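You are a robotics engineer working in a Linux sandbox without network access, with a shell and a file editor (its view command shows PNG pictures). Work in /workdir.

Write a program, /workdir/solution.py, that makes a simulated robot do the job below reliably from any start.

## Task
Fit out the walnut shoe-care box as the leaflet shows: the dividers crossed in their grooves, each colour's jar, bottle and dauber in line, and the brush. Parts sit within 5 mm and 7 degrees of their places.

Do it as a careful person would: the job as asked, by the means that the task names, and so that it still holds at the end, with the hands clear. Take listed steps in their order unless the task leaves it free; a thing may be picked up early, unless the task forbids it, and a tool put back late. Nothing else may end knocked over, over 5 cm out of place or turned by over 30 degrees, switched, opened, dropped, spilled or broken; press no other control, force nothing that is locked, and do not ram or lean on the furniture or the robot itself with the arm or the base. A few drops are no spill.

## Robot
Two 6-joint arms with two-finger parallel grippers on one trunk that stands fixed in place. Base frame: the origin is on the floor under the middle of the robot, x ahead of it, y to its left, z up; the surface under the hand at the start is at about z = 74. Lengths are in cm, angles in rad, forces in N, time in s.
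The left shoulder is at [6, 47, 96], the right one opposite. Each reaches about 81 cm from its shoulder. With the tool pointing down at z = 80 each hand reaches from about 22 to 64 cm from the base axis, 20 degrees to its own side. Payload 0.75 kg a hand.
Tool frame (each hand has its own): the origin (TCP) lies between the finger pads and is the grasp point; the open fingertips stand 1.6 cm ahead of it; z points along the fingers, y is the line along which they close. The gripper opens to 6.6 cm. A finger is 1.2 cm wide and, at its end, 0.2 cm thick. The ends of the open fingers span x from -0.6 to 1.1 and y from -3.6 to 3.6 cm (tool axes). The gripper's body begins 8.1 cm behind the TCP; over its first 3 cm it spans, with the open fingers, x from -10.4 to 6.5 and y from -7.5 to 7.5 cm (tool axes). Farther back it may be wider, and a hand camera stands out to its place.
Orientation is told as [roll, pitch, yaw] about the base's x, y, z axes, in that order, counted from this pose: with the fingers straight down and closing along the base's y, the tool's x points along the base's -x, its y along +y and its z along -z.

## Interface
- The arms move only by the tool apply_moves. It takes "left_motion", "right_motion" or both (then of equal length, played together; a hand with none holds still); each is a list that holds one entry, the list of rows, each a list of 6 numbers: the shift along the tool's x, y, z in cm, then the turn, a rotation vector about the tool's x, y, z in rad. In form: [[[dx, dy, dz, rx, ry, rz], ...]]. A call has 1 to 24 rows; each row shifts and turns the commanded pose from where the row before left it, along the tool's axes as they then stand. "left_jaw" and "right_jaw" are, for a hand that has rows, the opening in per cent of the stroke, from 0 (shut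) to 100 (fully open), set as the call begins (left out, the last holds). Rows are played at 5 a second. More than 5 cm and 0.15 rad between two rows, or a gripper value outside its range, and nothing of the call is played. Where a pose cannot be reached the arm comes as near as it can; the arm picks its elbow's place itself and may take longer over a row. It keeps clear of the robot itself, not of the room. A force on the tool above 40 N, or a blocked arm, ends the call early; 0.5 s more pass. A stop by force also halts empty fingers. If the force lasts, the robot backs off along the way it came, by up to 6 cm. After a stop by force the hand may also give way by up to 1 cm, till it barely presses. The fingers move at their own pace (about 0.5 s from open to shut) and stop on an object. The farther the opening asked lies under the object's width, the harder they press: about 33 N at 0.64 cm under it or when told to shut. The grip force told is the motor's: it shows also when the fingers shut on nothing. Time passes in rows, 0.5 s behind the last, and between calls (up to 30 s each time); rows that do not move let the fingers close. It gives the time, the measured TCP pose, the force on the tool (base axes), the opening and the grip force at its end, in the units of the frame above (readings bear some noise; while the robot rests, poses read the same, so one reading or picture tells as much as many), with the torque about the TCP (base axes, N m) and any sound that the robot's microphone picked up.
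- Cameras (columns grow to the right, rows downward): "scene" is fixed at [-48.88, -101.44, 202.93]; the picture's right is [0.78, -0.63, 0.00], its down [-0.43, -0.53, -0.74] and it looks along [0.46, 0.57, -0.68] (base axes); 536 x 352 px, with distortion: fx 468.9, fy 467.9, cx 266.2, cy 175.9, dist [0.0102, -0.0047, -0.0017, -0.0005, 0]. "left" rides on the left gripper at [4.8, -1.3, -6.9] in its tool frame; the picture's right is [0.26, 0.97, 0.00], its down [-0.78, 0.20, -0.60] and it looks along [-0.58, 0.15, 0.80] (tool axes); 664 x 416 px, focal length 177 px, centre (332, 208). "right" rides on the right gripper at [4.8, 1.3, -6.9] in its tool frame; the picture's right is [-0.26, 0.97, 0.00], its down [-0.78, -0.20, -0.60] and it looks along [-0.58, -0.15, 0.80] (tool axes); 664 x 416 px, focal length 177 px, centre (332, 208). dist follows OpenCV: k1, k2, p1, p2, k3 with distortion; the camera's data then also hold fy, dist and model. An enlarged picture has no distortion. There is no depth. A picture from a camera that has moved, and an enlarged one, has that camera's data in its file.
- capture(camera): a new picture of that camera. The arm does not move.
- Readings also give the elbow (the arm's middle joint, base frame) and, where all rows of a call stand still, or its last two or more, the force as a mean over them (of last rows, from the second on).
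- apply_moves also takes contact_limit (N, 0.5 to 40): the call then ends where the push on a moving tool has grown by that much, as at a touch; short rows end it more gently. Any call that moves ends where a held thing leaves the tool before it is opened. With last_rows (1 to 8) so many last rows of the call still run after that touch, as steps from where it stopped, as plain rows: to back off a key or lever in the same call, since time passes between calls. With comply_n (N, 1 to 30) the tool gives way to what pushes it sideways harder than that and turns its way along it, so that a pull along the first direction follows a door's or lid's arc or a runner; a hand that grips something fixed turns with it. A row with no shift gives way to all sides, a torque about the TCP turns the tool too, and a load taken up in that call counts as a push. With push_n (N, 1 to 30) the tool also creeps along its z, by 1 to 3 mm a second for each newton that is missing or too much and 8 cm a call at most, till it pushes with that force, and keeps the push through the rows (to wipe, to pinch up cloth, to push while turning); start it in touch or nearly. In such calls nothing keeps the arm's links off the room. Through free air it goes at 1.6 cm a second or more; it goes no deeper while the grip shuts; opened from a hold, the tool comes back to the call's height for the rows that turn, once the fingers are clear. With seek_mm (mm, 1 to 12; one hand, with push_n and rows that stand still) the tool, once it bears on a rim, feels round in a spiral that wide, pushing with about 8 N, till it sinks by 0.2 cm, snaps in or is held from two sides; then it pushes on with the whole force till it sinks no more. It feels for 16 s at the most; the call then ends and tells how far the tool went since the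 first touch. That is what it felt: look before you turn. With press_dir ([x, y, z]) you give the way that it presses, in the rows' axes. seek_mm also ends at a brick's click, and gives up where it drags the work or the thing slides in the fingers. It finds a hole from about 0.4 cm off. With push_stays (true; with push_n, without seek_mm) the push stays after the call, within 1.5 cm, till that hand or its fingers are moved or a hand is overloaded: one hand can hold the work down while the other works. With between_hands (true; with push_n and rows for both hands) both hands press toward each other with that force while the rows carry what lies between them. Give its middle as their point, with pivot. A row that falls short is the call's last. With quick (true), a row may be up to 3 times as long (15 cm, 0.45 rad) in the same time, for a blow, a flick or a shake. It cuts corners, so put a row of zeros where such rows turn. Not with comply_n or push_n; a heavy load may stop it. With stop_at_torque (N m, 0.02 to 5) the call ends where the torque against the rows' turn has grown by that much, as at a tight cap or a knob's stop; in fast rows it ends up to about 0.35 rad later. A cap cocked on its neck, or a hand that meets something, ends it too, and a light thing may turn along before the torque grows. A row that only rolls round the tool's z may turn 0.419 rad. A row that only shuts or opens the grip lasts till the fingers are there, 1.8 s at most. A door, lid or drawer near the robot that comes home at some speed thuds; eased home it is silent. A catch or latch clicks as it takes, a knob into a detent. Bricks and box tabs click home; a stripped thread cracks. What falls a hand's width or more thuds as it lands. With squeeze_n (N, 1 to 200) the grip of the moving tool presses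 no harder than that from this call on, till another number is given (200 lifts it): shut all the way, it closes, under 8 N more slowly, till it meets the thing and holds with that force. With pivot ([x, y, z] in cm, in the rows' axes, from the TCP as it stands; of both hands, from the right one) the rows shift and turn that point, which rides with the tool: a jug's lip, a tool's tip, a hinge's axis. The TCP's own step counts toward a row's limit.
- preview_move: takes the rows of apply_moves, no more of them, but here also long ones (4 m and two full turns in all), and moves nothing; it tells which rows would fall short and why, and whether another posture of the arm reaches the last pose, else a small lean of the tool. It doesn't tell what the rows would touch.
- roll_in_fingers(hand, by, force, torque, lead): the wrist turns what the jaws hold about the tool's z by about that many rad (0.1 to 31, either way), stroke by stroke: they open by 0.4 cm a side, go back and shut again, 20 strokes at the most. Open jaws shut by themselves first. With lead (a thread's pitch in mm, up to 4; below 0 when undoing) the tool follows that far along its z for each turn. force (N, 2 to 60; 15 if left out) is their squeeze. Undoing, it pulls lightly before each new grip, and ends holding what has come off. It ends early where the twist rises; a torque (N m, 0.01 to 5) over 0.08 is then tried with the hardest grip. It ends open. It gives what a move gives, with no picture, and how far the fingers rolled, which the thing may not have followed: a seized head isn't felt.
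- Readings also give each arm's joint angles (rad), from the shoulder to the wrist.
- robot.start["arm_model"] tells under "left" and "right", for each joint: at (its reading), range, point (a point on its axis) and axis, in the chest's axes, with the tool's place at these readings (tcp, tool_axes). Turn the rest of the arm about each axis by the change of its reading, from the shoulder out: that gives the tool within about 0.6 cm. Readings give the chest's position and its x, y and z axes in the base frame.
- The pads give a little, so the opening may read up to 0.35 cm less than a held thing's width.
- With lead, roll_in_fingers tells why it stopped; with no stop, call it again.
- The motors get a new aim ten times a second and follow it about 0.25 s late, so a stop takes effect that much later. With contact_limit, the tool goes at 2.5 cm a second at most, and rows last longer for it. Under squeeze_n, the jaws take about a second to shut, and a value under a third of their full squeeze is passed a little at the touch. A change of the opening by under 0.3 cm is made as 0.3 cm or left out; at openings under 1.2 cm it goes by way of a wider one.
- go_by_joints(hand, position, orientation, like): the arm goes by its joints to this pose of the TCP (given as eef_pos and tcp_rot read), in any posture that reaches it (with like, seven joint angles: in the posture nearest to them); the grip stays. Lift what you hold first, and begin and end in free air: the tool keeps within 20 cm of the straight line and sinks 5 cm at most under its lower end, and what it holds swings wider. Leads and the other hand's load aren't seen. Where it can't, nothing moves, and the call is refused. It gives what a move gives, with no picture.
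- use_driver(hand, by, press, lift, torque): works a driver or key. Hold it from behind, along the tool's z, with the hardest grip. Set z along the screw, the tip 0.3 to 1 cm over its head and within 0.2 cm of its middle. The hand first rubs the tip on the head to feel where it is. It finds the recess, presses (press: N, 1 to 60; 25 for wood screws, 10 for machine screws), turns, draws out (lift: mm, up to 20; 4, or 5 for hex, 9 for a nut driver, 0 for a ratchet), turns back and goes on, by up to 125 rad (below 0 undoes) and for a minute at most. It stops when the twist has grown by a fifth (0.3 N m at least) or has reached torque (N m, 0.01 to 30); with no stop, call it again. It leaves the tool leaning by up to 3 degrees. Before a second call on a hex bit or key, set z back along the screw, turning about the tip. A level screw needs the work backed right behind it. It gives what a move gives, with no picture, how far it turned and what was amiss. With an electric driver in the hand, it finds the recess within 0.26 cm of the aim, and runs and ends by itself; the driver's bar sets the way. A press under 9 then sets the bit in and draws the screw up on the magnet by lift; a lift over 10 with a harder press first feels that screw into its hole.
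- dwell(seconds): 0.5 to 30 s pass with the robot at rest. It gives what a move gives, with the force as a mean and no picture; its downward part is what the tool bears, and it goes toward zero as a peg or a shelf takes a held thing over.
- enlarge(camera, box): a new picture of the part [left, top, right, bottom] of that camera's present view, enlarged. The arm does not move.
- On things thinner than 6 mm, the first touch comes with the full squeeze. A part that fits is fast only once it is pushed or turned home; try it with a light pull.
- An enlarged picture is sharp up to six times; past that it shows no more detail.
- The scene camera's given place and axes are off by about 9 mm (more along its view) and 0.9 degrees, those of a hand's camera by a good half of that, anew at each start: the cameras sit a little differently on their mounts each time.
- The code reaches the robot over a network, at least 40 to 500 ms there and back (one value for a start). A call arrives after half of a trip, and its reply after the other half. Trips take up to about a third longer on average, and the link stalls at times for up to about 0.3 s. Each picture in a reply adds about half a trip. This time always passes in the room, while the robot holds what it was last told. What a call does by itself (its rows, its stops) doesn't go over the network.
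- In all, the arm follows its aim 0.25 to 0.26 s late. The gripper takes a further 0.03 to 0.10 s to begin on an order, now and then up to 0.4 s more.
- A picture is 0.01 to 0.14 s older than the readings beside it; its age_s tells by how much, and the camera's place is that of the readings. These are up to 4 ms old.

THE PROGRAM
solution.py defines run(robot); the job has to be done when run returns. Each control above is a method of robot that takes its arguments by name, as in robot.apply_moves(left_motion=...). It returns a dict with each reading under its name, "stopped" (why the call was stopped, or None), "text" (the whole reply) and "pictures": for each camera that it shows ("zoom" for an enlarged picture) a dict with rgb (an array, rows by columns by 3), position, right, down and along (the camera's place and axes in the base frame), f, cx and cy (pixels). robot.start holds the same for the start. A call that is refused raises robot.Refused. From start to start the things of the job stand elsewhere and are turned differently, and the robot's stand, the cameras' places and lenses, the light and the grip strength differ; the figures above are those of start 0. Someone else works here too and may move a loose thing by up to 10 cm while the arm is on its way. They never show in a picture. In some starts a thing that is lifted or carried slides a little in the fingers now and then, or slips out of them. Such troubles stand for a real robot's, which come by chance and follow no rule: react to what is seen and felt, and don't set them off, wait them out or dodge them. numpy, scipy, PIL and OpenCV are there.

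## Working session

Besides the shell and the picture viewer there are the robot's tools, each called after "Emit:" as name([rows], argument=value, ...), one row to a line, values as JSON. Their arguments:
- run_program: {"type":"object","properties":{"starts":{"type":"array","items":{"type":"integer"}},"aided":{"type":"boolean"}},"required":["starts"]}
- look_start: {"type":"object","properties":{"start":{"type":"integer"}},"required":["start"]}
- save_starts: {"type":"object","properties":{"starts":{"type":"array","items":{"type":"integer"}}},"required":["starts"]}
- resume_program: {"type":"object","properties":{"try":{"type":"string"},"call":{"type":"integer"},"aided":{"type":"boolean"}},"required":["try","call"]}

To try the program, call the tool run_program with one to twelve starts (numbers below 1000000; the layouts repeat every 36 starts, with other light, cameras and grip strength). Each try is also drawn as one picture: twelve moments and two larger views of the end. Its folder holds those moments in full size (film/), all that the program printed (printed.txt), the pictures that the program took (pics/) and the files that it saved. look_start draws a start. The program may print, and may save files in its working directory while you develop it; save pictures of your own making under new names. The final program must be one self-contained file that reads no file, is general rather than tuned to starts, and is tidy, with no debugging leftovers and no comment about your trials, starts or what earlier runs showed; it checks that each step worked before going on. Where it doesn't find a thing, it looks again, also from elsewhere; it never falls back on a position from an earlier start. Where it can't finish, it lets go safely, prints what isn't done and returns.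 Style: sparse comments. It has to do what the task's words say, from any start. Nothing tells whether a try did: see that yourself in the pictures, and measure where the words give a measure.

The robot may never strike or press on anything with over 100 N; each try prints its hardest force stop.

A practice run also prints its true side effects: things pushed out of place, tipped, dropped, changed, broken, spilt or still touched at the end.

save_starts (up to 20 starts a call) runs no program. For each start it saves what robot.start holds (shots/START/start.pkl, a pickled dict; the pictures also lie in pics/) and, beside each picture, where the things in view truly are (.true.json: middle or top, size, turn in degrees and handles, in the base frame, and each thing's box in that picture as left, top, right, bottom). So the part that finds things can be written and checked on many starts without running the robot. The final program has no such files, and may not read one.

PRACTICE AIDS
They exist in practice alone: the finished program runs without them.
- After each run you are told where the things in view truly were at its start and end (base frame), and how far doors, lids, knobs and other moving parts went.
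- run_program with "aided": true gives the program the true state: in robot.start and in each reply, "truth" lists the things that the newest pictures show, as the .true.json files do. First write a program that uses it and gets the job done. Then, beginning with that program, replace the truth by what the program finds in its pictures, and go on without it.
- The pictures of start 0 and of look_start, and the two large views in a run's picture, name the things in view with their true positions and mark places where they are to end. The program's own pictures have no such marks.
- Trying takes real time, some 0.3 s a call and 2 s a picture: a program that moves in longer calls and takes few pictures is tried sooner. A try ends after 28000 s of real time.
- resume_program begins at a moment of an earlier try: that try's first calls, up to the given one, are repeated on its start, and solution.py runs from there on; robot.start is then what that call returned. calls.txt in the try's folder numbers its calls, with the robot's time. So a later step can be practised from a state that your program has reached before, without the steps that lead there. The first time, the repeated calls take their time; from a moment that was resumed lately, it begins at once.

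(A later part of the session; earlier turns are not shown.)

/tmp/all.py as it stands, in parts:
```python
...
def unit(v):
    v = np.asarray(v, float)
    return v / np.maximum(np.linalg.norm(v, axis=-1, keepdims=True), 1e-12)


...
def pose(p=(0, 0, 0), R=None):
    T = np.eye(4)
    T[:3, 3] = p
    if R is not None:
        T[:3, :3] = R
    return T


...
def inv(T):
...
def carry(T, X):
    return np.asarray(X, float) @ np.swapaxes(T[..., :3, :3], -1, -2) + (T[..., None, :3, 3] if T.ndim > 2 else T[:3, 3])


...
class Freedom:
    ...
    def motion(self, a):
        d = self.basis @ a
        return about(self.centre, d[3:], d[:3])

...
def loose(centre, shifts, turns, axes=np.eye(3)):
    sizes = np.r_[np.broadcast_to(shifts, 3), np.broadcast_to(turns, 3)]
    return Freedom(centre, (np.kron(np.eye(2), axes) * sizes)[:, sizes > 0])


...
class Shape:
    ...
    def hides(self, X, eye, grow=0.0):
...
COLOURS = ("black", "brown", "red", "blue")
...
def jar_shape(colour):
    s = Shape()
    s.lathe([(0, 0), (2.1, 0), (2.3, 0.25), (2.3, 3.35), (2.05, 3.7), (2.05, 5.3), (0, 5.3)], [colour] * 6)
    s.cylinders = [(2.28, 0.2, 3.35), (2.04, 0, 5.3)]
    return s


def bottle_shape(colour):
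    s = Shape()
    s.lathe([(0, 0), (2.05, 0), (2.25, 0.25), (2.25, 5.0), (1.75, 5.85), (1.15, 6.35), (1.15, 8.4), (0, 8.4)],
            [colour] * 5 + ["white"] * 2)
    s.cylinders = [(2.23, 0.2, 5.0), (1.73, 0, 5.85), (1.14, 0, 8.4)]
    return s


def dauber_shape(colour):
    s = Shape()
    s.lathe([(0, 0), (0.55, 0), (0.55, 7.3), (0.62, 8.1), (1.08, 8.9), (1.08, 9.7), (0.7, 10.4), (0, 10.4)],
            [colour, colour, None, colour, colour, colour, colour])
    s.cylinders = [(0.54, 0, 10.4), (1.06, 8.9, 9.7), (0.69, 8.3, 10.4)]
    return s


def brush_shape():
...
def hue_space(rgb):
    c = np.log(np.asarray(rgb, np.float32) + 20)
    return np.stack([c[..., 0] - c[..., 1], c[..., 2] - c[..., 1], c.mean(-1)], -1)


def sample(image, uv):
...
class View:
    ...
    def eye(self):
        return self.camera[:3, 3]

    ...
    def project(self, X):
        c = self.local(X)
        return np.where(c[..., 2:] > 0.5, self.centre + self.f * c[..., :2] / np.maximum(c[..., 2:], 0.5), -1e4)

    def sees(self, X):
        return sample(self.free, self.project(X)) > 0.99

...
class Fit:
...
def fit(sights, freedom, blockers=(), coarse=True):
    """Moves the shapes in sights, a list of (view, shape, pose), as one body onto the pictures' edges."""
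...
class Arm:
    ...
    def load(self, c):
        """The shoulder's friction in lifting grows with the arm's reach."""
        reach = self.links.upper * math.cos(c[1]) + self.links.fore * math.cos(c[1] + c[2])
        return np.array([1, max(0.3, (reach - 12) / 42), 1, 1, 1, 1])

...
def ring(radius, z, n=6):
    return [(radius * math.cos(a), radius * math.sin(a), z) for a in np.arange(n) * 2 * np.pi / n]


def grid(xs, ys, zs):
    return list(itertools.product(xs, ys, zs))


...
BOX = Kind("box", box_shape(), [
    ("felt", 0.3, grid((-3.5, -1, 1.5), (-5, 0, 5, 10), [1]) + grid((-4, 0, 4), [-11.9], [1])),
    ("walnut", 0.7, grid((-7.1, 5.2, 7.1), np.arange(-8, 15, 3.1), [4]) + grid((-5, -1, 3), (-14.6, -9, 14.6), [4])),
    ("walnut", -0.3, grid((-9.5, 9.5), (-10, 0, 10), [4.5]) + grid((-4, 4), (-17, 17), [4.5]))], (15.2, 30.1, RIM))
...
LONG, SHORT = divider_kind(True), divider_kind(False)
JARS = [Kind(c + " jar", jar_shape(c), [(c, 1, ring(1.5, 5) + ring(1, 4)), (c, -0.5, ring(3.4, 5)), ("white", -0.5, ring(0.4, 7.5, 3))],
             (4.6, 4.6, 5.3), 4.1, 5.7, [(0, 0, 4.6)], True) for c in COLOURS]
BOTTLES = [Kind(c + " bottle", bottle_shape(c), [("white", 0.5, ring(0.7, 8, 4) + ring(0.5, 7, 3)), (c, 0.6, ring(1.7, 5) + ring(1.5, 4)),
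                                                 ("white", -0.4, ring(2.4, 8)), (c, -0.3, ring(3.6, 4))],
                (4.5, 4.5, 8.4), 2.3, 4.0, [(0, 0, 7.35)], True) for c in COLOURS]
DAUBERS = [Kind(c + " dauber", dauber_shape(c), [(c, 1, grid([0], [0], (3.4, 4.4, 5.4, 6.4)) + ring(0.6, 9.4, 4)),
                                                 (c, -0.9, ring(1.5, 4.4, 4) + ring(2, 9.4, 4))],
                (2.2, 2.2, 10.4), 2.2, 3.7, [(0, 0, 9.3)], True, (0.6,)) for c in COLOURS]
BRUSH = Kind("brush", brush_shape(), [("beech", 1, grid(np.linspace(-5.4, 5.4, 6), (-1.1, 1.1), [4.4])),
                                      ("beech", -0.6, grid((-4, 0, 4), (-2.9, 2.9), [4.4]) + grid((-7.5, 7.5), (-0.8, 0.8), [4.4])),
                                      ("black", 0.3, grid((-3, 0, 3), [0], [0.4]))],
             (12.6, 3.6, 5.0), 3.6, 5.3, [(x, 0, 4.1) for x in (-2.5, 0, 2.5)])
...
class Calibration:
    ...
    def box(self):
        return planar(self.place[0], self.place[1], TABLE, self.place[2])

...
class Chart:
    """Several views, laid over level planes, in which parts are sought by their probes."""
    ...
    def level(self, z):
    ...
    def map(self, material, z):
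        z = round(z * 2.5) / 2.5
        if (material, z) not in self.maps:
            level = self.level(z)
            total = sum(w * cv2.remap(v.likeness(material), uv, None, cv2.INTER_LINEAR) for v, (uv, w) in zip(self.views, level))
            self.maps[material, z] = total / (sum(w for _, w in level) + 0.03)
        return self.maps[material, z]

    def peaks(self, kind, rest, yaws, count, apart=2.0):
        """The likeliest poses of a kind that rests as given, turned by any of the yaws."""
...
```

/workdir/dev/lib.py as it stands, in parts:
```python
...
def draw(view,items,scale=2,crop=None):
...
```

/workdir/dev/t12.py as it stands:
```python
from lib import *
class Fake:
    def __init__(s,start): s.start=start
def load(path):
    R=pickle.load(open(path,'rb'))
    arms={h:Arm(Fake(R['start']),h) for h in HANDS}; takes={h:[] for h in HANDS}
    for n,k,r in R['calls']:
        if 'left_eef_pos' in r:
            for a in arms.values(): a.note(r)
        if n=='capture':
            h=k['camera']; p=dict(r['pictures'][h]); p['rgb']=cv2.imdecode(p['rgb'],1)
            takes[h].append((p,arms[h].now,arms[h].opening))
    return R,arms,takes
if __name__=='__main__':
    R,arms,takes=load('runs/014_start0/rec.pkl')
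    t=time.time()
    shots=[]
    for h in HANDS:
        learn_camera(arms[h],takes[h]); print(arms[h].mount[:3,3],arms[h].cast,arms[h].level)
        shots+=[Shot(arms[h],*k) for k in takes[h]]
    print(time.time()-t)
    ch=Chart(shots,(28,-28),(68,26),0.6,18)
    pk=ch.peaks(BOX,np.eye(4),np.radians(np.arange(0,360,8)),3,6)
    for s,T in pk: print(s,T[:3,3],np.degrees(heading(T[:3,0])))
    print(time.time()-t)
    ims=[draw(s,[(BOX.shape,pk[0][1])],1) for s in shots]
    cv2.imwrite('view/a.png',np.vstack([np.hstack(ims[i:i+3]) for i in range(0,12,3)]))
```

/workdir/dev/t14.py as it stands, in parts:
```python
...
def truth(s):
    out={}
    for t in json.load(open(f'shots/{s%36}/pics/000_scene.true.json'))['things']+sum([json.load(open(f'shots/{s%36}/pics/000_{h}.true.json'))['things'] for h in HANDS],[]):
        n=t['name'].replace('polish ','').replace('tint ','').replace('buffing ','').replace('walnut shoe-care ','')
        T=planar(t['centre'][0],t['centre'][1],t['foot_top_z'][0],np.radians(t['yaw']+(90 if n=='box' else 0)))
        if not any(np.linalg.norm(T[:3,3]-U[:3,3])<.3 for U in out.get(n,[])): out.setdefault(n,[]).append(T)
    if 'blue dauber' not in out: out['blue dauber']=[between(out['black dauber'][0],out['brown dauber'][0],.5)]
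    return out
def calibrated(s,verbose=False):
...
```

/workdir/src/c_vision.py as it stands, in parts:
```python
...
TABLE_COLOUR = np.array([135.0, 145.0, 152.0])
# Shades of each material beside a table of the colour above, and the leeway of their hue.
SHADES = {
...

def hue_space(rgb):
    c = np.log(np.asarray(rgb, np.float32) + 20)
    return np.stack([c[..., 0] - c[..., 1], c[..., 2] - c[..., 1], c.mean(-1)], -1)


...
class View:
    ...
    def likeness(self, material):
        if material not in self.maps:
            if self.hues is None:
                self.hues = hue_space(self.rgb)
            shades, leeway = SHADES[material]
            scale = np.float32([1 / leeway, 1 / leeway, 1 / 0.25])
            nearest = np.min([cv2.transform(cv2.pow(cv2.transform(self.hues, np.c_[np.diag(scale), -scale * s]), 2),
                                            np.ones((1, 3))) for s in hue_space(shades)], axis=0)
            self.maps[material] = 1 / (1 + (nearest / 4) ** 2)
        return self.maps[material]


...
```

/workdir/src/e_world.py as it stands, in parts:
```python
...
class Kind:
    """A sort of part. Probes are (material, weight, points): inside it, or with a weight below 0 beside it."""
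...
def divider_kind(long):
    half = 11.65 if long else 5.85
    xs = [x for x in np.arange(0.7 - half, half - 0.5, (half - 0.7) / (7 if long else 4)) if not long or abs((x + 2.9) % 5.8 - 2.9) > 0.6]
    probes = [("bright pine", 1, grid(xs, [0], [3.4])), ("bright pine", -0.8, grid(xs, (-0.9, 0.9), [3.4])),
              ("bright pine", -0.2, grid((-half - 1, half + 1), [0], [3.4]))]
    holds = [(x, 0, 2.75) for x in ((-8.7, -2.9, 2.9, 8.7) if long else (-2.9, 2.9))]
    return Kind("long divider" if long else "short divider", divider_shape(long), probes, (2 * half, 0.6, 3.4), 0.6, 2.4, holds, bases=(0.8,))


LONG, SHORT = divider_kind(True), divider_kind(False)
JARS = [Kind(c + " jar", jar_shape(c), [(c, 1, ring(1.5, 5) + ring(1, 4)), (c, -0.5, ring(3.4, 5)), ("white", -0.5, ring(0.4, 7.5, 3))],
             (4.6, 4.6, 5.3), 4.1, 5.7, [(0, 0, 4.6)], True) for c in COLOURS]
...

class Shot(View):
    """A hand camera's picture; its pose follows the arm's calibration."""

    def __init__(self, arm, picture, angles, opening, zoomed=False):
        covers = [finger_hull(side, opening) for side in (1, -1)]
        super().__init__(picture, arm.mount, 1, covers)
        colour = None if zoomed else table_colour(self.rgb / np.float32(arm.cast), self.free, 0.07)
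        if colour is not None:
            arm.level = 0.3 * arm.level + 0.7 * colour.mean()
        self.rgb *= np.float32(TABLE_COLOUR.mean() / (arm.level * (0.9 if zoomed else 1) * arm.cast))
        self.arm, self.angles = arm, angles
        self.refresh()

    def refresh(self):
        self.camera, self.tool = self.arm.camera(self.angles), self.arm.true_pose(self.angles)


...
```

```bash
cd /workdir && cat > dev/t15.py <<'E'
from t14 import *
def best_shots(kind,T,shots,blockers,n=4):
    X=carry(T,grid(*[(-a/2.5,a/2.5) for a in kind.size[:2]],(kind.size[2]*.4,kind.size[2])))
    def q(v):
        ok=v.sees(X)
        for sh,w in blockers: ok&=~sh.hides(carry(inv(w),X),carry(inv(w),v.eye))
        return ok.mean()**2/np.linalg.norm(v.eye-T[:3,3])
    qs=[q(v) for v in shots]
    return [shots[i] for i in np.argsort(qs)[::-1][:n] if qs[i]>.005]
if __name__=='__main__':
  rows=[]
  for s in map(int,sys.argv[1:]):
    cal,shots=calibrated(s); tr=truth(s); A=cal.box@inv(tr['box'][0]); t=time.time()
    ch=Chart(shots); blockers=[(BOX.shape,cal.box)]
    for kind in [LONG,SHORT]+BOTTLES+JARS+DAUBERS+[BRUSH]:
        yaws=[0] if kind.round else np.radians(np.arange(0,180,2 if kind is LONG else 4))
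        out=[]
        for sc,T in ch.peaks(kind,pose((0,0,kind.bases[0])),yaws,7 if kind is SHORT else 3):
            vs=best_shots(kind,T,shots,blockers)
            f=fit([(v,kind.shape,T) for v in vs],loose(carry(T,kind.middle),(.4,.4,.1),(0,0,0 if kind.round else .04)),blockers) if vs else Fit(np.eye(4),0,0,0,0)
            U=f.motion@T
            err=min([np.linalg.norm(U[:2,3]-(A@W)[:2,3]) for W in tr.get(kind.name,[])]+[99])
            out.append(f"{'*' if err<1 else ' '}{sc:.2f}/{f.score:.2f}"+(f"[{err:.2f}]" if err<1 else ''))
            rows.append((s,kind.name,sc,f.score,err,U))
        if len(sys.argv)<4: print(s,f'{kind.name:14}',' '.join(out))
    print('t',time.time()-t)
  pickle.dump(rows,open('/tmp/rows.pkl','wb'))
E
python3 dev/t15.py 1 10
```

```text
1 long divider   *0.76/0.47[0.16]  0.55/0.28  0.53/0.34
1 short divider  *0.74/0.50[0.30] *0.71/0.50[0.31] *0.66/0.51[0.19]  0.63/0.40  0.60/0.33  0.59/0.44  0.57/0.33
1 black bottle    0.61/0.12 *0.61/0.63[0.25]  0.59/0.19
1 brown bottle   *0.54/0.36[0.41]  0.45/0.15  0.44/0.09
1 red bottle     *0.62/0.36[0.19]  0.47/0.18  0.41/0.05
1 blue bottle    *0.65/0.49[0.17]  0.46/0.24  0.40/0.08
1 black jar       0.78/0.09  0.71/0.08  0.70/0.14
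1 brown jar       0.71/0.14  0.68/0.17  0.67/0.08
1 red jar        *0.49/0.32[0.17]  0.41/0.03  0.36/0.03
1 blue jar       *0.78/0.44[0.23]  0.51/0.05  0.45/0.05
1 black dauber    0.52/0.31  0.48/0.04  0.48/0.06
1 brown dauber   *0.58/0.36[0.24]  0.58/0.31  0.47/0.23
1 red dauber      0.54/0.08 *0.53/0.26[0.24]  0.50/0.15
1 blue dauber    *0.49/0.27[0.26]  0.35/0.06  0.33/0.08
1 brush           0.88/0.42  0.67/0.24  0.66/0.27
t 4.309985399246216
10 long divider   *0.52/0.32[0.02] *0.36/0.28[0.70]  0.35/0.23
10 short divider  *0.65/0.46[0.11] *0.60/0.44[0.17]  0.57/0.32 *0.56/0.40[0.18]  0.51/0.30  0.51/0.33  0.46/0.34
10 black bottle   *0.55/0.58[0.24]  0.55/0.38  0.54/0.07
10 brown bottle   *0.48/0.32[0.16]  0.42/0.08  0.39/0.08
10 red bottle     *0.62/0.28[0.25]  0.51/0.21  0.36/0.08
10 blue bottle    *0.55/0.38[0.19]  0.52/0.19  0.36/0.08
10 black jar       0.78/0.09  0.77/0.08  0.75/0.07
10 brown jar      *0.62/0.33[0.16]  0.58/0.14  0.55/0.13
10 red jar        *0.49/0.32[0.12]  0.30/0.05 *0.29/0.31[0.11]
10 blue jar       *0.55/0.38[0.32]  0.35/0.04  0.32/0.05
10 black dauber    0.51/0.10  0.51/0.09  0.50/0.06
10 brown dauber   *0.60/0.40[0.17]  0.33/0.15  0.32/0.16
10 red dauber     *0.59/0.26[0.14]  0.26/0.02  0.25/0.07
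10 blue dauber    *0.46/0.25[0.17]  0.29/0.11 *0.22/0.25[0.20]
10 brush           0.90/0.42  0.68/0.27  0.67/0.29
t 4.450756788253784
```

```bash
cd /workdir && cat > dev/t16.py <<'E'
from t15 import *
import os
def cached(s):
    cal,shots=calibrated(s); tr=truth(s); A=cal.box@inv(tr['box'][0])
    return cal,shots,{n:[A@T for T in Ts] for n,Ts in tr.items()}
KINDS=[LONG,SHORT]+BOTTLES+JARS+DAUBERS+[BRUSH]
def ortho(shots,z,cell=.2):
    ch=Chart(shots,cell=cell); lv=ch.level(z)
    im=sum(w[...,None]**2*cv2.remap(v.rgb,uv,None,cv2.INTER_LINEAR) for v,(uv,w) in zip(shots,lv))/(sum(w**2 for _,w in lv)[...,None]+1e-4)
    return np.clip(im[::-1,::-1,::-1],0,255).astype(np.uint8)
if __name__=='__main__':
    s=int(sys.argv[1]); cal,shots,tr=cached(s); ims=[]
    cv2.imwrite('view/a.png',np.vstack([np.hstack([ortho(shots,z) for z in zz]) for zz in ((0,4.2),)]))
    for kind in KINDS:
        for T in tr.get(kind.name,[])[:1] or [Chart(shots).peaks(kind,np.eye(4),np.radians(np.arange(0,180,4)),1)[0][1]]:
            vs=best_shots(kind,T,shots,[]); f=fit([(v,kind.shape,T) for v in vs],loose(carry(T,kind.middle),(.3,.3,.05),(0,0,0 if kind.round else .03)))
            ims+=[draw(v,[(kind.shape,f.motion@T)],3,(240,200)) for v in vs[:2]]
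    ims+=[ims[0]*0]*(-len(ims)%8)
    cv2.imwrite('view/b.png',np.vstack([np.hstack(ims[i:i+8]) for i in range(0,len(ims),8)]))
E
python3 dev/t16.py 1
```

```text
(no output)
```

View /workdir/view/a.png

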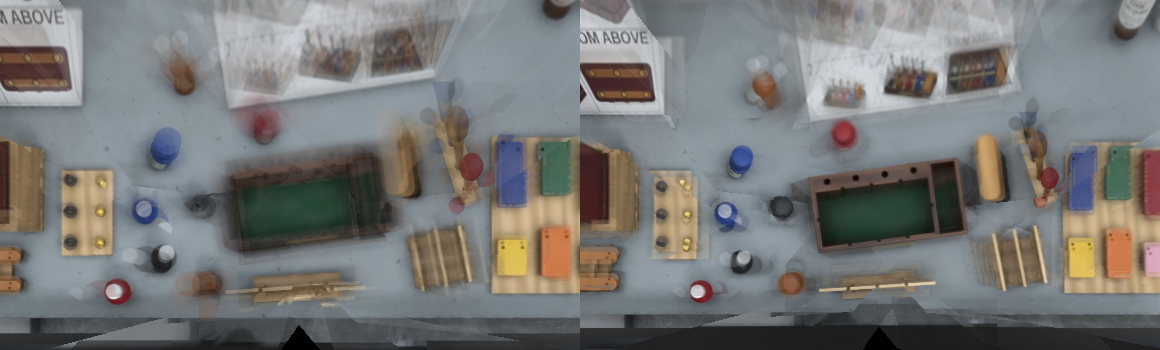

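View /workdir/view/b.png

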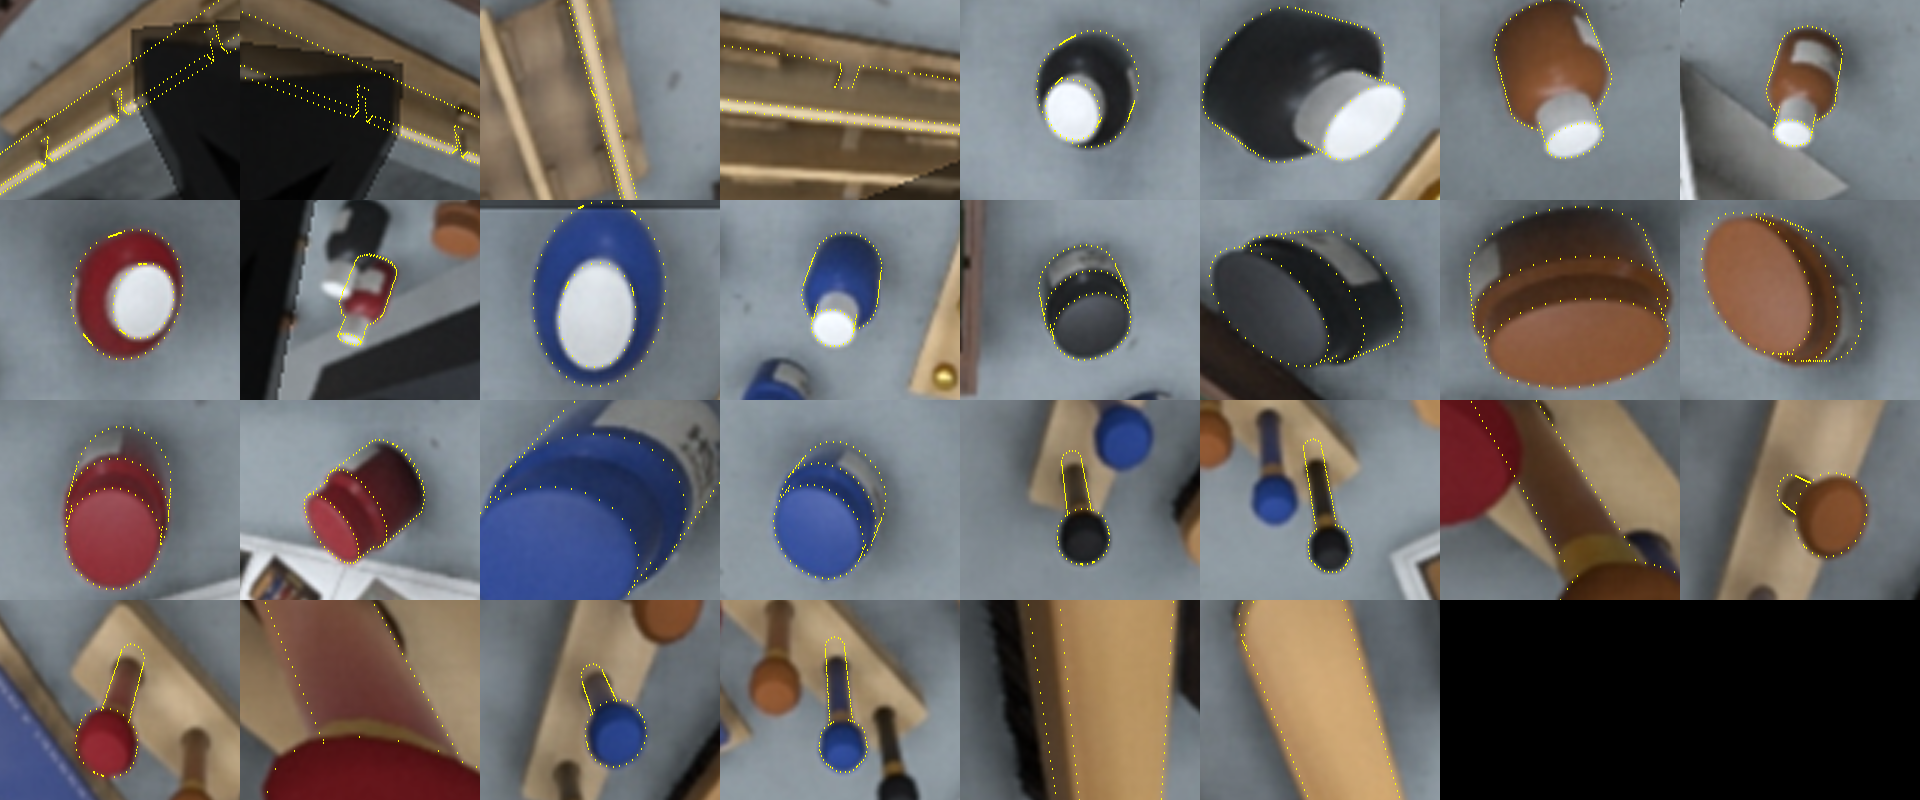

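```bash
cd /workdir && cat > dev/t17.py <<'E'
from t16 import *
def cyl(r,z0,z1,n=16): return [(r*math.cos(a),r*math.sin(a),z) for a in np.arange(n)*2*np.pi/n for z in np.linspace(z0,z1,3)]
S={}
data={}
for s in range(1,13):
    cal,shots,tr=cached(s); poses=[]
    for kind in KINDS:
        for T in tr.get(kind.name,[]) or [Chart(shots).peaks(kind,np.eye(4),np.radians(np.arange(0,180,4)),1)[0][1]]:
            vs=best_shots(kind,T,shots,[]); f=fit([(v,kind.shape,T) for v in vs],loose(carry(T,kind.middle),(.3,.3,.05),(0,0,0 if kind.round else .03)))
            poses.append((kind,f.motion@T))
    data[s]=(cal.box,[(k.name,T) for k,T in poses])
    bl=[(k.shape,T) for k,T in poses]+[(BOX.shape,cal.box)]
    for kind,T in poses+[(BOX,cal.box)]:
        c=kind.name.split()[0]
        if kind in JARS: sets={c+' top':ring(1.4,5.3)+ring(.5,5.3),c+' side':cyl(2.06,4,5),c+' low':cyl(2.3,.6,3)}
        elif kind in BOTTLES: sets={c+' shoulder':cyl(2.03,5.4,5.4),c+' low':cyl(2.25,.6,4.8),'white top':ring(.6,8.4),'white side':cyl(1.15,6.9,7.9)}
        elif kind in DAUBERS: sets={c+' head':ring(.3,10.4)+cyl(1.08,9.2,9.4),c+' shaft':cyl(.55,3.5,6.5)}
        elif kind is BRUSH: sets={'beech top':grid((-4,0,4),(-.8,0,.8),[5]),'beech side':grid((-4,0,4),(-1.81,1.81),[3.8]),'bristle':grid((-4,0,4),(-1.41,1.41),[1.5])}
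        elif kind is BOX: sets={'felt':grid((-5,-1,3),(-12,-5,0,5,10),[1.06]),'walnut top':grid((5.2,7.2,-7.2),(-9,-3,3,8.5),[4.4]),'walnut side':grid((-7.6,7.6,-6.6,4.4),(-6,0,5.6,11),[2.5,3.5])}
        else: sets={'pine top':grid((-4,-2,2,4),[0],[3.4]),'pine side':grid((-4,-2,2,4),(-.3,.3),[2.7])}
        for v in shots:
            if np.linalg.norm(v.eye-T[:3,3])>45: continue
            for n,P in sets.items():
                X=carry(T,P); ok=v.sees(X)
                e=carry(inv(T),v.eye); P=np.array(P,float)
                if 'side' in n or 'low' in n or 'shaft' in n or 'shoulder' in n or 'head' in n:
                    if kind.round: ok&=((unit(e-P)[:,:2]*unit(P[:,:2])).sum(1)>.35)|(P[:,2]>10.3)|(('shoulder' in n)&(unit(e-P)[:,2]>.85))
                    else: ok&=unit(e-P)[:,2]<.85
                for sh,w in bl: ok&=~sh.hides(carry(inv(w),X),carry(inv(w),v.eye),-.03)
                S.setdefault(n,[]).append(sample(v.rgb,v.project(X[ok])) if ok.any() else np.zeros((0,3)))
pickle.dump(data,open('dev/poses16.pkl','wb')); pickle.dump(S,open('dev/shades.pkl','wb'))
for n in sorted(S):
    C=np.concatenate(S[n]); h=hue_space(C); o=np.argsort(h[:,2]); parts=np.array_split(o,5)
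    print(f'{n:15}',len(C),' '.join(str(tuple(int(x) for x in np.median(C[p],0))) for p in parts[::2]), 'sd',(1.48*np.median(np.abs(h[parts[2],:2]-np.median(h[parts[2],:2],0)),0)).round(3), 'L',np.percentile(h[:,2],[2,98]).round(2))
E
python3 dev/t17.py
```

```text
beech side      233 (75, 53, 30) (95, 70, 43) (129, 105, 74) sd [0.018 0.039] L [4.05 5.03]
beech top       862 (178, 140, 90) (200, 161, 106) (217, 175, 117) sd [0.011 0.022] L [4.95 5.27]
black head      923 (12, 10, 10) (24, 22, 20) (46, 48, 50) sd [0.053 0.054] L [3.37 4.58]
black low       1393 (25, 26, 27) (42, 44, 45) (96, 99, 100) sd [0.029 0.023] L [3.7  4.98]
black shaft     582 (31, 26, 19) (40, 35, 28) (62, 54, 50) sd [0.058 0.107] L [3.74 4.58]
black shoulder  1167 (31, 32, 33) (38, 39, 42) (88, 93, 94) sd [0.025 0.022] L [3.9  5.15]
black side      1119 (21, 22, 23) (28, 29, 30) (35, 36, 38) sd [0.022 0.018] L [3.65 4.16]
black top       1022 (48, 49, 52) (56, 57, 61) (70, 74, 80) sd [0.014 0.01 ] L [4.19 4.66]
blue head       970 (16, 30, 65) (30, 42, 77) (51, 77, 150) sd [0.133 0.13 ] L [3.9 4.8]
blue low        1327 (33, 41, 59) (54, 61, 82) (108, 112, 118) sd [0.08  0.205] L [3.98 5.  ]
blue shaft      543 (37, 36, 47) (45, 45, 64) (71, 65, 70) sd [0.086 0.116] L [4.02 4.65]
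blue shoulder   1308 (36, 54, 104) (42, 63, 123) (83, 95, 132) sd [0.051 0.043] L [4.32 5.09]
blue side       893 (25, 37, 72) (30, 46, 92) (38, 56, 110) sd [0.036 0.03 ] L [4.01 4.51]
blue top        885 (52, 76, 147) (61, 86, 161) (77, 100, 173) sd [0.025 0.028] L [4.52 4.93]
bristle         222 (10, 8, 6) (21, 16, 11) (83, 68, 48) sd [0.056 0.07 ] L [3.26 4.62]
brown head      782 (68, 37, 12) (84, 51, 27) (143, 89, 52) sd [0.056 0.124] L [3.85 4.77]
brown low       1457 (53, 40, 30) (83, 57, 39) (102, 97, 94) sd [0.099 0.158] L [3.95 5.02]
brown shaft     390 (64, 40, 22) (78, 50, 30) (93, 67, 45) sd [0.044 0.048] L [3.99 4.64]
brown shoulder  1368 (99, 62, 37) (117, 73, 44) (129, 88, 70) sd [0.015 0.029] L [4.32 5.13]
brown side      574 (69, 43, 24) (80, 50, 30) (95, 60, 39) sd [0.027 0.045] L [4.1  4.51]
brown top       679 (135, 86, 55) (144, 95, 67) (156, 111, 87) sd [0.029 0.045] L [4.64 4.96]
felt            1767 (26, 45, 34) (36, 58, 45) (45, 71, 56) sd [0.03  0.023] L [3.91 4.42]
pine side       516 (86, 67, 42) (108, 91, 66) (132, 113, 85) sd [0.014 0.022] L [4.32 5.07]
pine top        827 (184, 166, 133) (208, 190, 157) (226, 210, 177) sd [0.016 0.021] L [5.08 5.45]
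red head        684 (72, 14, 11) (87, 29, 28) (148, 45, 53) sd [0.199 0.165] L [3.67 4.62]
red low         1901 (56, 28, 30) (72, 58, 60) (118, 112, 113) sd [0.117 0.029] L [3.92 5.02]
red shaft       387 (69, 30, 22) (84, 40, 33) (100, 65, 52) sd [0.116 0.105] L [3.98 4.67]
red shoulder    1020 (103, 31, 36) (116, 37, 42) (119, 74, 79) sd [0.049 0.028] L [4.2  5.02]
red side        1521 (76, 23, 26) (94, 30, 34) (108, 39, 44) sd [0.058 0.02 ] L [3.96 4.51]
red top         1231 (136, 49, 56) (150, 55, 63) (157, 66, 74) sd [0.035 0.013] L [4.44 4.79]
walnut side     1343 (27, 20, 12) (37, 30, 22) (68, 60, 53) sd [0.073 0.033] L [3.57 4.62]
walnut top      1702 (83, 68, 61) (97, 79, 72) (116, 94, 85) sd [0.033 0.04 ] L [4.41 4.83]
white side      2444 (120, 121, 121) (140, 142, 144) (159, 162, 166) sd [0.015 0.013] L [4.84 5.27]
white top       1187 (198, 213, 222) (227, 237, 244) (241, 252, 261) sd [0.012 0.009] L [5.33 5.64]
```

```bash
cd /workdir && python3 - <<'E'
p='/workdir/src/c_vision.py'; s=open(p).read()
a=s.index('# Shades of each'); b=s.index('def hue_space')
s=s[:a]+'''# Shades of each material beside a table of the colour above, the first two as lit from the top, and the leeway of their hue.
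SHADES = {
    "walnut": ([(116, 94, 85), (90, 72, 64), (60, 46, 38), (37, 29, 21), (27, 20, 12)], 0.075),
    "felt": ([(45, 71, 56), (36, 58, 45), (24, 42, 31)], 0.08),
    "pine": ([(235, 219, 185), (195, 177, 143), (132, 113, 85), (100, 82, 57), (78, 61, 39)], 0.055),
    "beech": ([(217, 175, 117), (184, 145, 94), (129, 98, 60), (85, 62, 36)], 0.055),
    "red": ([(157, 64, 72), (142, 47, 55), (110, 35, 40), (78, 20, 22), (80, 38, 33), (58, 28, 30)], 0.1),
    "brown": ([(154, 107, 81), (140, 89, 57), (112, 70, 42), (78, 48, 26), (55, 40, 30)], 0.07),
    "blue": ([(72, 96, 170), (53, 77, 149), (38, 57, 112), (24, 37, 74), (42, 44, 62)], 0.09),
    "black": ([(68, 72, 78), (51, 52, 56), (30, 31, 32), (15, 13, 12), (38, 33, 26)], 0.06),
    "white": ([(241, 252, 261), (210, 222, 230), (155, 158, 161), (120, 121, 121)], 0.045),
    "table": ([(140, 150, 157), (118, 127, 133), (92, 98, 102)], 0.04),
    "finger": ([(38, 39, 41), (20, 21, 22), (8, 8, 8)], 0.12),
}


'''+s[b:]
s=s.replace('''            shades, leeway = SHADES[material]
            scale = np.float32([1 / leeway, 1 / leeway, 1 / 0.25])
''','''            shades, leeway = SHADES[material.split()[0]]
            shades, range_ = (shades[:2], 0.16) if material.endswith(" top") else (shades, 0.22)
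            scale = np.float32([1 / leeway, 1 / leeway, 1 / range_])
''')
open(p,'w').write(s)
p='/workdir/src/e_world.py'; s=open(p).read()
s=s.replace('"bright pine"','"pine top"')
a=s.index('JARS = ['); b=s.index('class Shot')
s=s[:a]+'''JARS = [Kind(c + " jar", jar_shape(c), [(c + " top", 0.7, ring(1.5, 5.3) + ring(0.6, 5.3, 3)), (c + " top", -0.7, ring(3, 5.3)),
                                        (c, 0.3, ring(1.2, 3.8))],
             (4.6, 4.6, 5.3), 4.1, 5.7, [(0, 0, 4.6)], True) for c in COLOURS]
BOTTLES = [Kind(c + " bottle", bottle_shape(c), [("white top", 0.6, ring(0.7, 8.4)), ("white top", -0.6, ring(1.9, 8.4)),
                                                 (c, 0.6, ring(1.8, 4.8)), (c, -0.3, ring(3.8, 4))],
                (4.5, 4.5, 8.4), 2.3, 4.0, [(0, 0, 7.35)], True) for c in COLOURS]
DAUBERS = [Kind(c + " dauber", dauber_shape(c), [(c, 0.7, ring(0.6, 9.6)), (c, 0.4, grid([0], [0], (4.4, 5.2, 6, 6.8))),
                                                 (c, -1, ring(1.7, 5.2) + ring(2, 9.6))],
                (2.2, 2.2, 10.4), 2.2, 3.7, [(0, 0, 9.3)], True, (0.6,)) for c in COLOURS]
BRUSH = Kind("brush", brush_shape(), [("beech top", 1, grid(np.linspace(-5.2, 5.2, 6), (-1, 1), [4.8])),
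                                      ("beech top", -0.8, grid((-4, 0, 4), (-2.7, 2.7), [4.8]) + grid((-7.3, 7.3), (-0.8, 0.8), [4.8]))],
             (12.6, 3.6, 5.0), 3.6, 5.3, [(x, 0, 4.1) for x in (-2.5, 0, 2.5)])


'''+s[b:]
open(p,'w').write(s)
E
cat > dev/t18.py <<'E'
from t16 import *
D=pickle.load(open('dev/poses16.pkl','rb'))
res={}
for s in range(1,13):
    cal,shots=calibrated(s); A=cal.box@inv(D[s][0]); ch=Chart(shots); blockers=[(BOX.shape,cal.box)]
    for kind in KINDS:
        W=[A@T for n,T in D[s][1] if n==kind.name]
        yaws=[0] if kind.round else np.radians(np.arange(0,180,2 if kind is LONG else 4))
        good,bad=[],[]
        for sc,T in ch.peaks(kind,pose((0,0,kind.bases[0])),yaws,7 if kind is SHORT else 3):
            vs=best_shots(kind,T,shots,blockers)
            f=fit([(v,kind.shape,T) for v in vs],loose(carry(T,kind.middle),(.4,.4,.1),(0,0,0 if kind.round else .04)),blockers) if vs else Fit(np.eye(4),0,0,0,0)
            U=f.motion@T; err=[np.linalg.norm(U[:2,3]-w[:2,3]) for w in W]
            (good if min(err)<1 else bad).append((sc,f.score,int(np.argmin(err)),min(err)))
        g=[max([x for x in good if x[2]==i],default=(0,0)) for i in range(len(W))]
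        res.setdefault(kind.name,[]).append((min(g,key=lambda x:x[0]+x[1]),max(bad,key=lambda x:x[0]+x[1],default=(0,0,0,0))))
for n,r in res.items():
    print(f'{n:14} T',' '.join(f'{int(g[0]*100):2}/{int(g[1]*100):2}' for g,b in r)); print(' '*14,'F',' '.join(f'{int(b[0]*100):2}/{int(b[1]*100):2}' for g,b in r))
E
python3 dev/t18.py
```

```text
long divider   T 87/61 80/56 85/55 84/59 77/49 82/52 74/48 77/56 78/57 74/45 83/51 84/52
               F 65/40 58/49 62/41 63/43 61/41 58/36 49/32 53/41 63/42 52/31 57/36 61/38
short divider  T 75/56 66/50 78/41 72/51 81/42 77/47 78/56 72/51 79/50 73/53 70/53 69/48
               F 73/52 75/51 71/52 73/50 73/35 73/50 66/48 69/52 70/53 63/46 76/47 73/50
black bottle   T 79/62 89/66 87/59 81/66 88/54 84/59 88/68 86/59 85/69 81/61 83/58 91/62
               F 46/33 47/36 48/30 45/36 43/ 7 45/31 45/29 43/37 44/31 56/38 51/36 43/38
brown bottle   T 82/56 88/50 72/47 97/59 88/52 78/55 89/59 83/54 78/58 61/56 81/60 81/58
               F 54/24 56/26 53/26 52/28 54/24 49/27 51/29 54/27 51/35 51/26 51/26 54/26
red bottle     T 88/52 88/62 88/52 91/56 85/51 78/47 80/55 94/58 89/56 97/60 90/58 92/61
               F 51/27 55/25 53/25 61/35 60/23 49/26 53/29 53/27 53/28 63/29 51/26 53/29
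blue bottle    T 95/62 88/60 74/51 86/51 95/56 87/57 85/63 92/59 90/66 80/61 92/64 86/50
               F 54/36 62/36 63/35 58/38 63/33 60/39 62/39 63/36 57/40 54/30 61/34 63/37
black jar      T 80/57 85/57 80/53 84/53 79/47 83/53 83/51 83/54 82/49 83/59 83/52 82/57
               F 69/13 62/11 63/18 68/11 69/10 72/15 65/12 68/13 71/11 65/ 8 72/22 72/10
brown jar      T 92/46 93/46 91/38 94/47 93/46 92/46 92/51 94/53 90/53 91/48 86/35 94/48
               F 69/34 53/28 58/24 52/28 54/30 70/37 54/36 69/34 65/34 69/44 65/37 67/32
red jar        T 88/49 87/47 82/43 86/46 88/43 84/47 88/53 85/44 85/50 88/47 89/49 89/50
               F 54/37 55/41 49/30 52/35 60/40 64/27 63/35 58/31 51/10 49/46 69/11 56/10
blue jar       T 93/53 92/56 88/46 93/53 87/54 93/48 92/54 93/52 91/55 87/53 93/50 92/58
               F 55/39 48/ 8 44/30 61/33 49/12 72/34 54/37 44/38 49/38 58/34 54/47 58/32
black dauber   T 61/48  0/ 0  0/ 0 68/42 64/42  0/ 0  0/ 0  0/ 0 63/43 69/46 64/40 63/49
               F 68/ 2 68/13 67/13 70/11 69/12 66/ 9 68/14 70/15 71/12 68/ 9 67/10 69/15
brown dauber   T 74/47 65/50 59/45 64/45 73/55 63/46 60/44 59/43 64/51 67/44 48/41 62/45
               F 53/25 45/11 48/10 49/ 7 55/ 7 43/13 51/14 47/19 57/31 37/15 50/12 41/15
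red dauber     T 75/40 66/44 62/38 70/45 65/43 73/41 72/42 67/40 67/41 74/43 71/28 67/41
               F 58/25 50/25 50/ 4 52/11 50/ 7 66/10 48/11 63/ 9 44/ 8 46/14 47/ 4 49/ 9
blue dauber    T 75/52 75/44 76/40 70/39 81/47 67/38 73/37 73/41 82/53 85/47 67/38 67/49
               F 41/18 47/ 9 35/16 40/ 2 41/16 41/ 2 35/20 64/11 42/ 2 35/ 2 37/17 38/ 6
brush          T 93/49 92/52 94/54 96/46 91/58 94/40 92/50 91/55 94/47 94/47 95/48 96/56
               F  0/ 0 64/33  0/ 0 68/28 61/39 67/21 66/27 65/35 66/30 65/31 65/29 65/35
```

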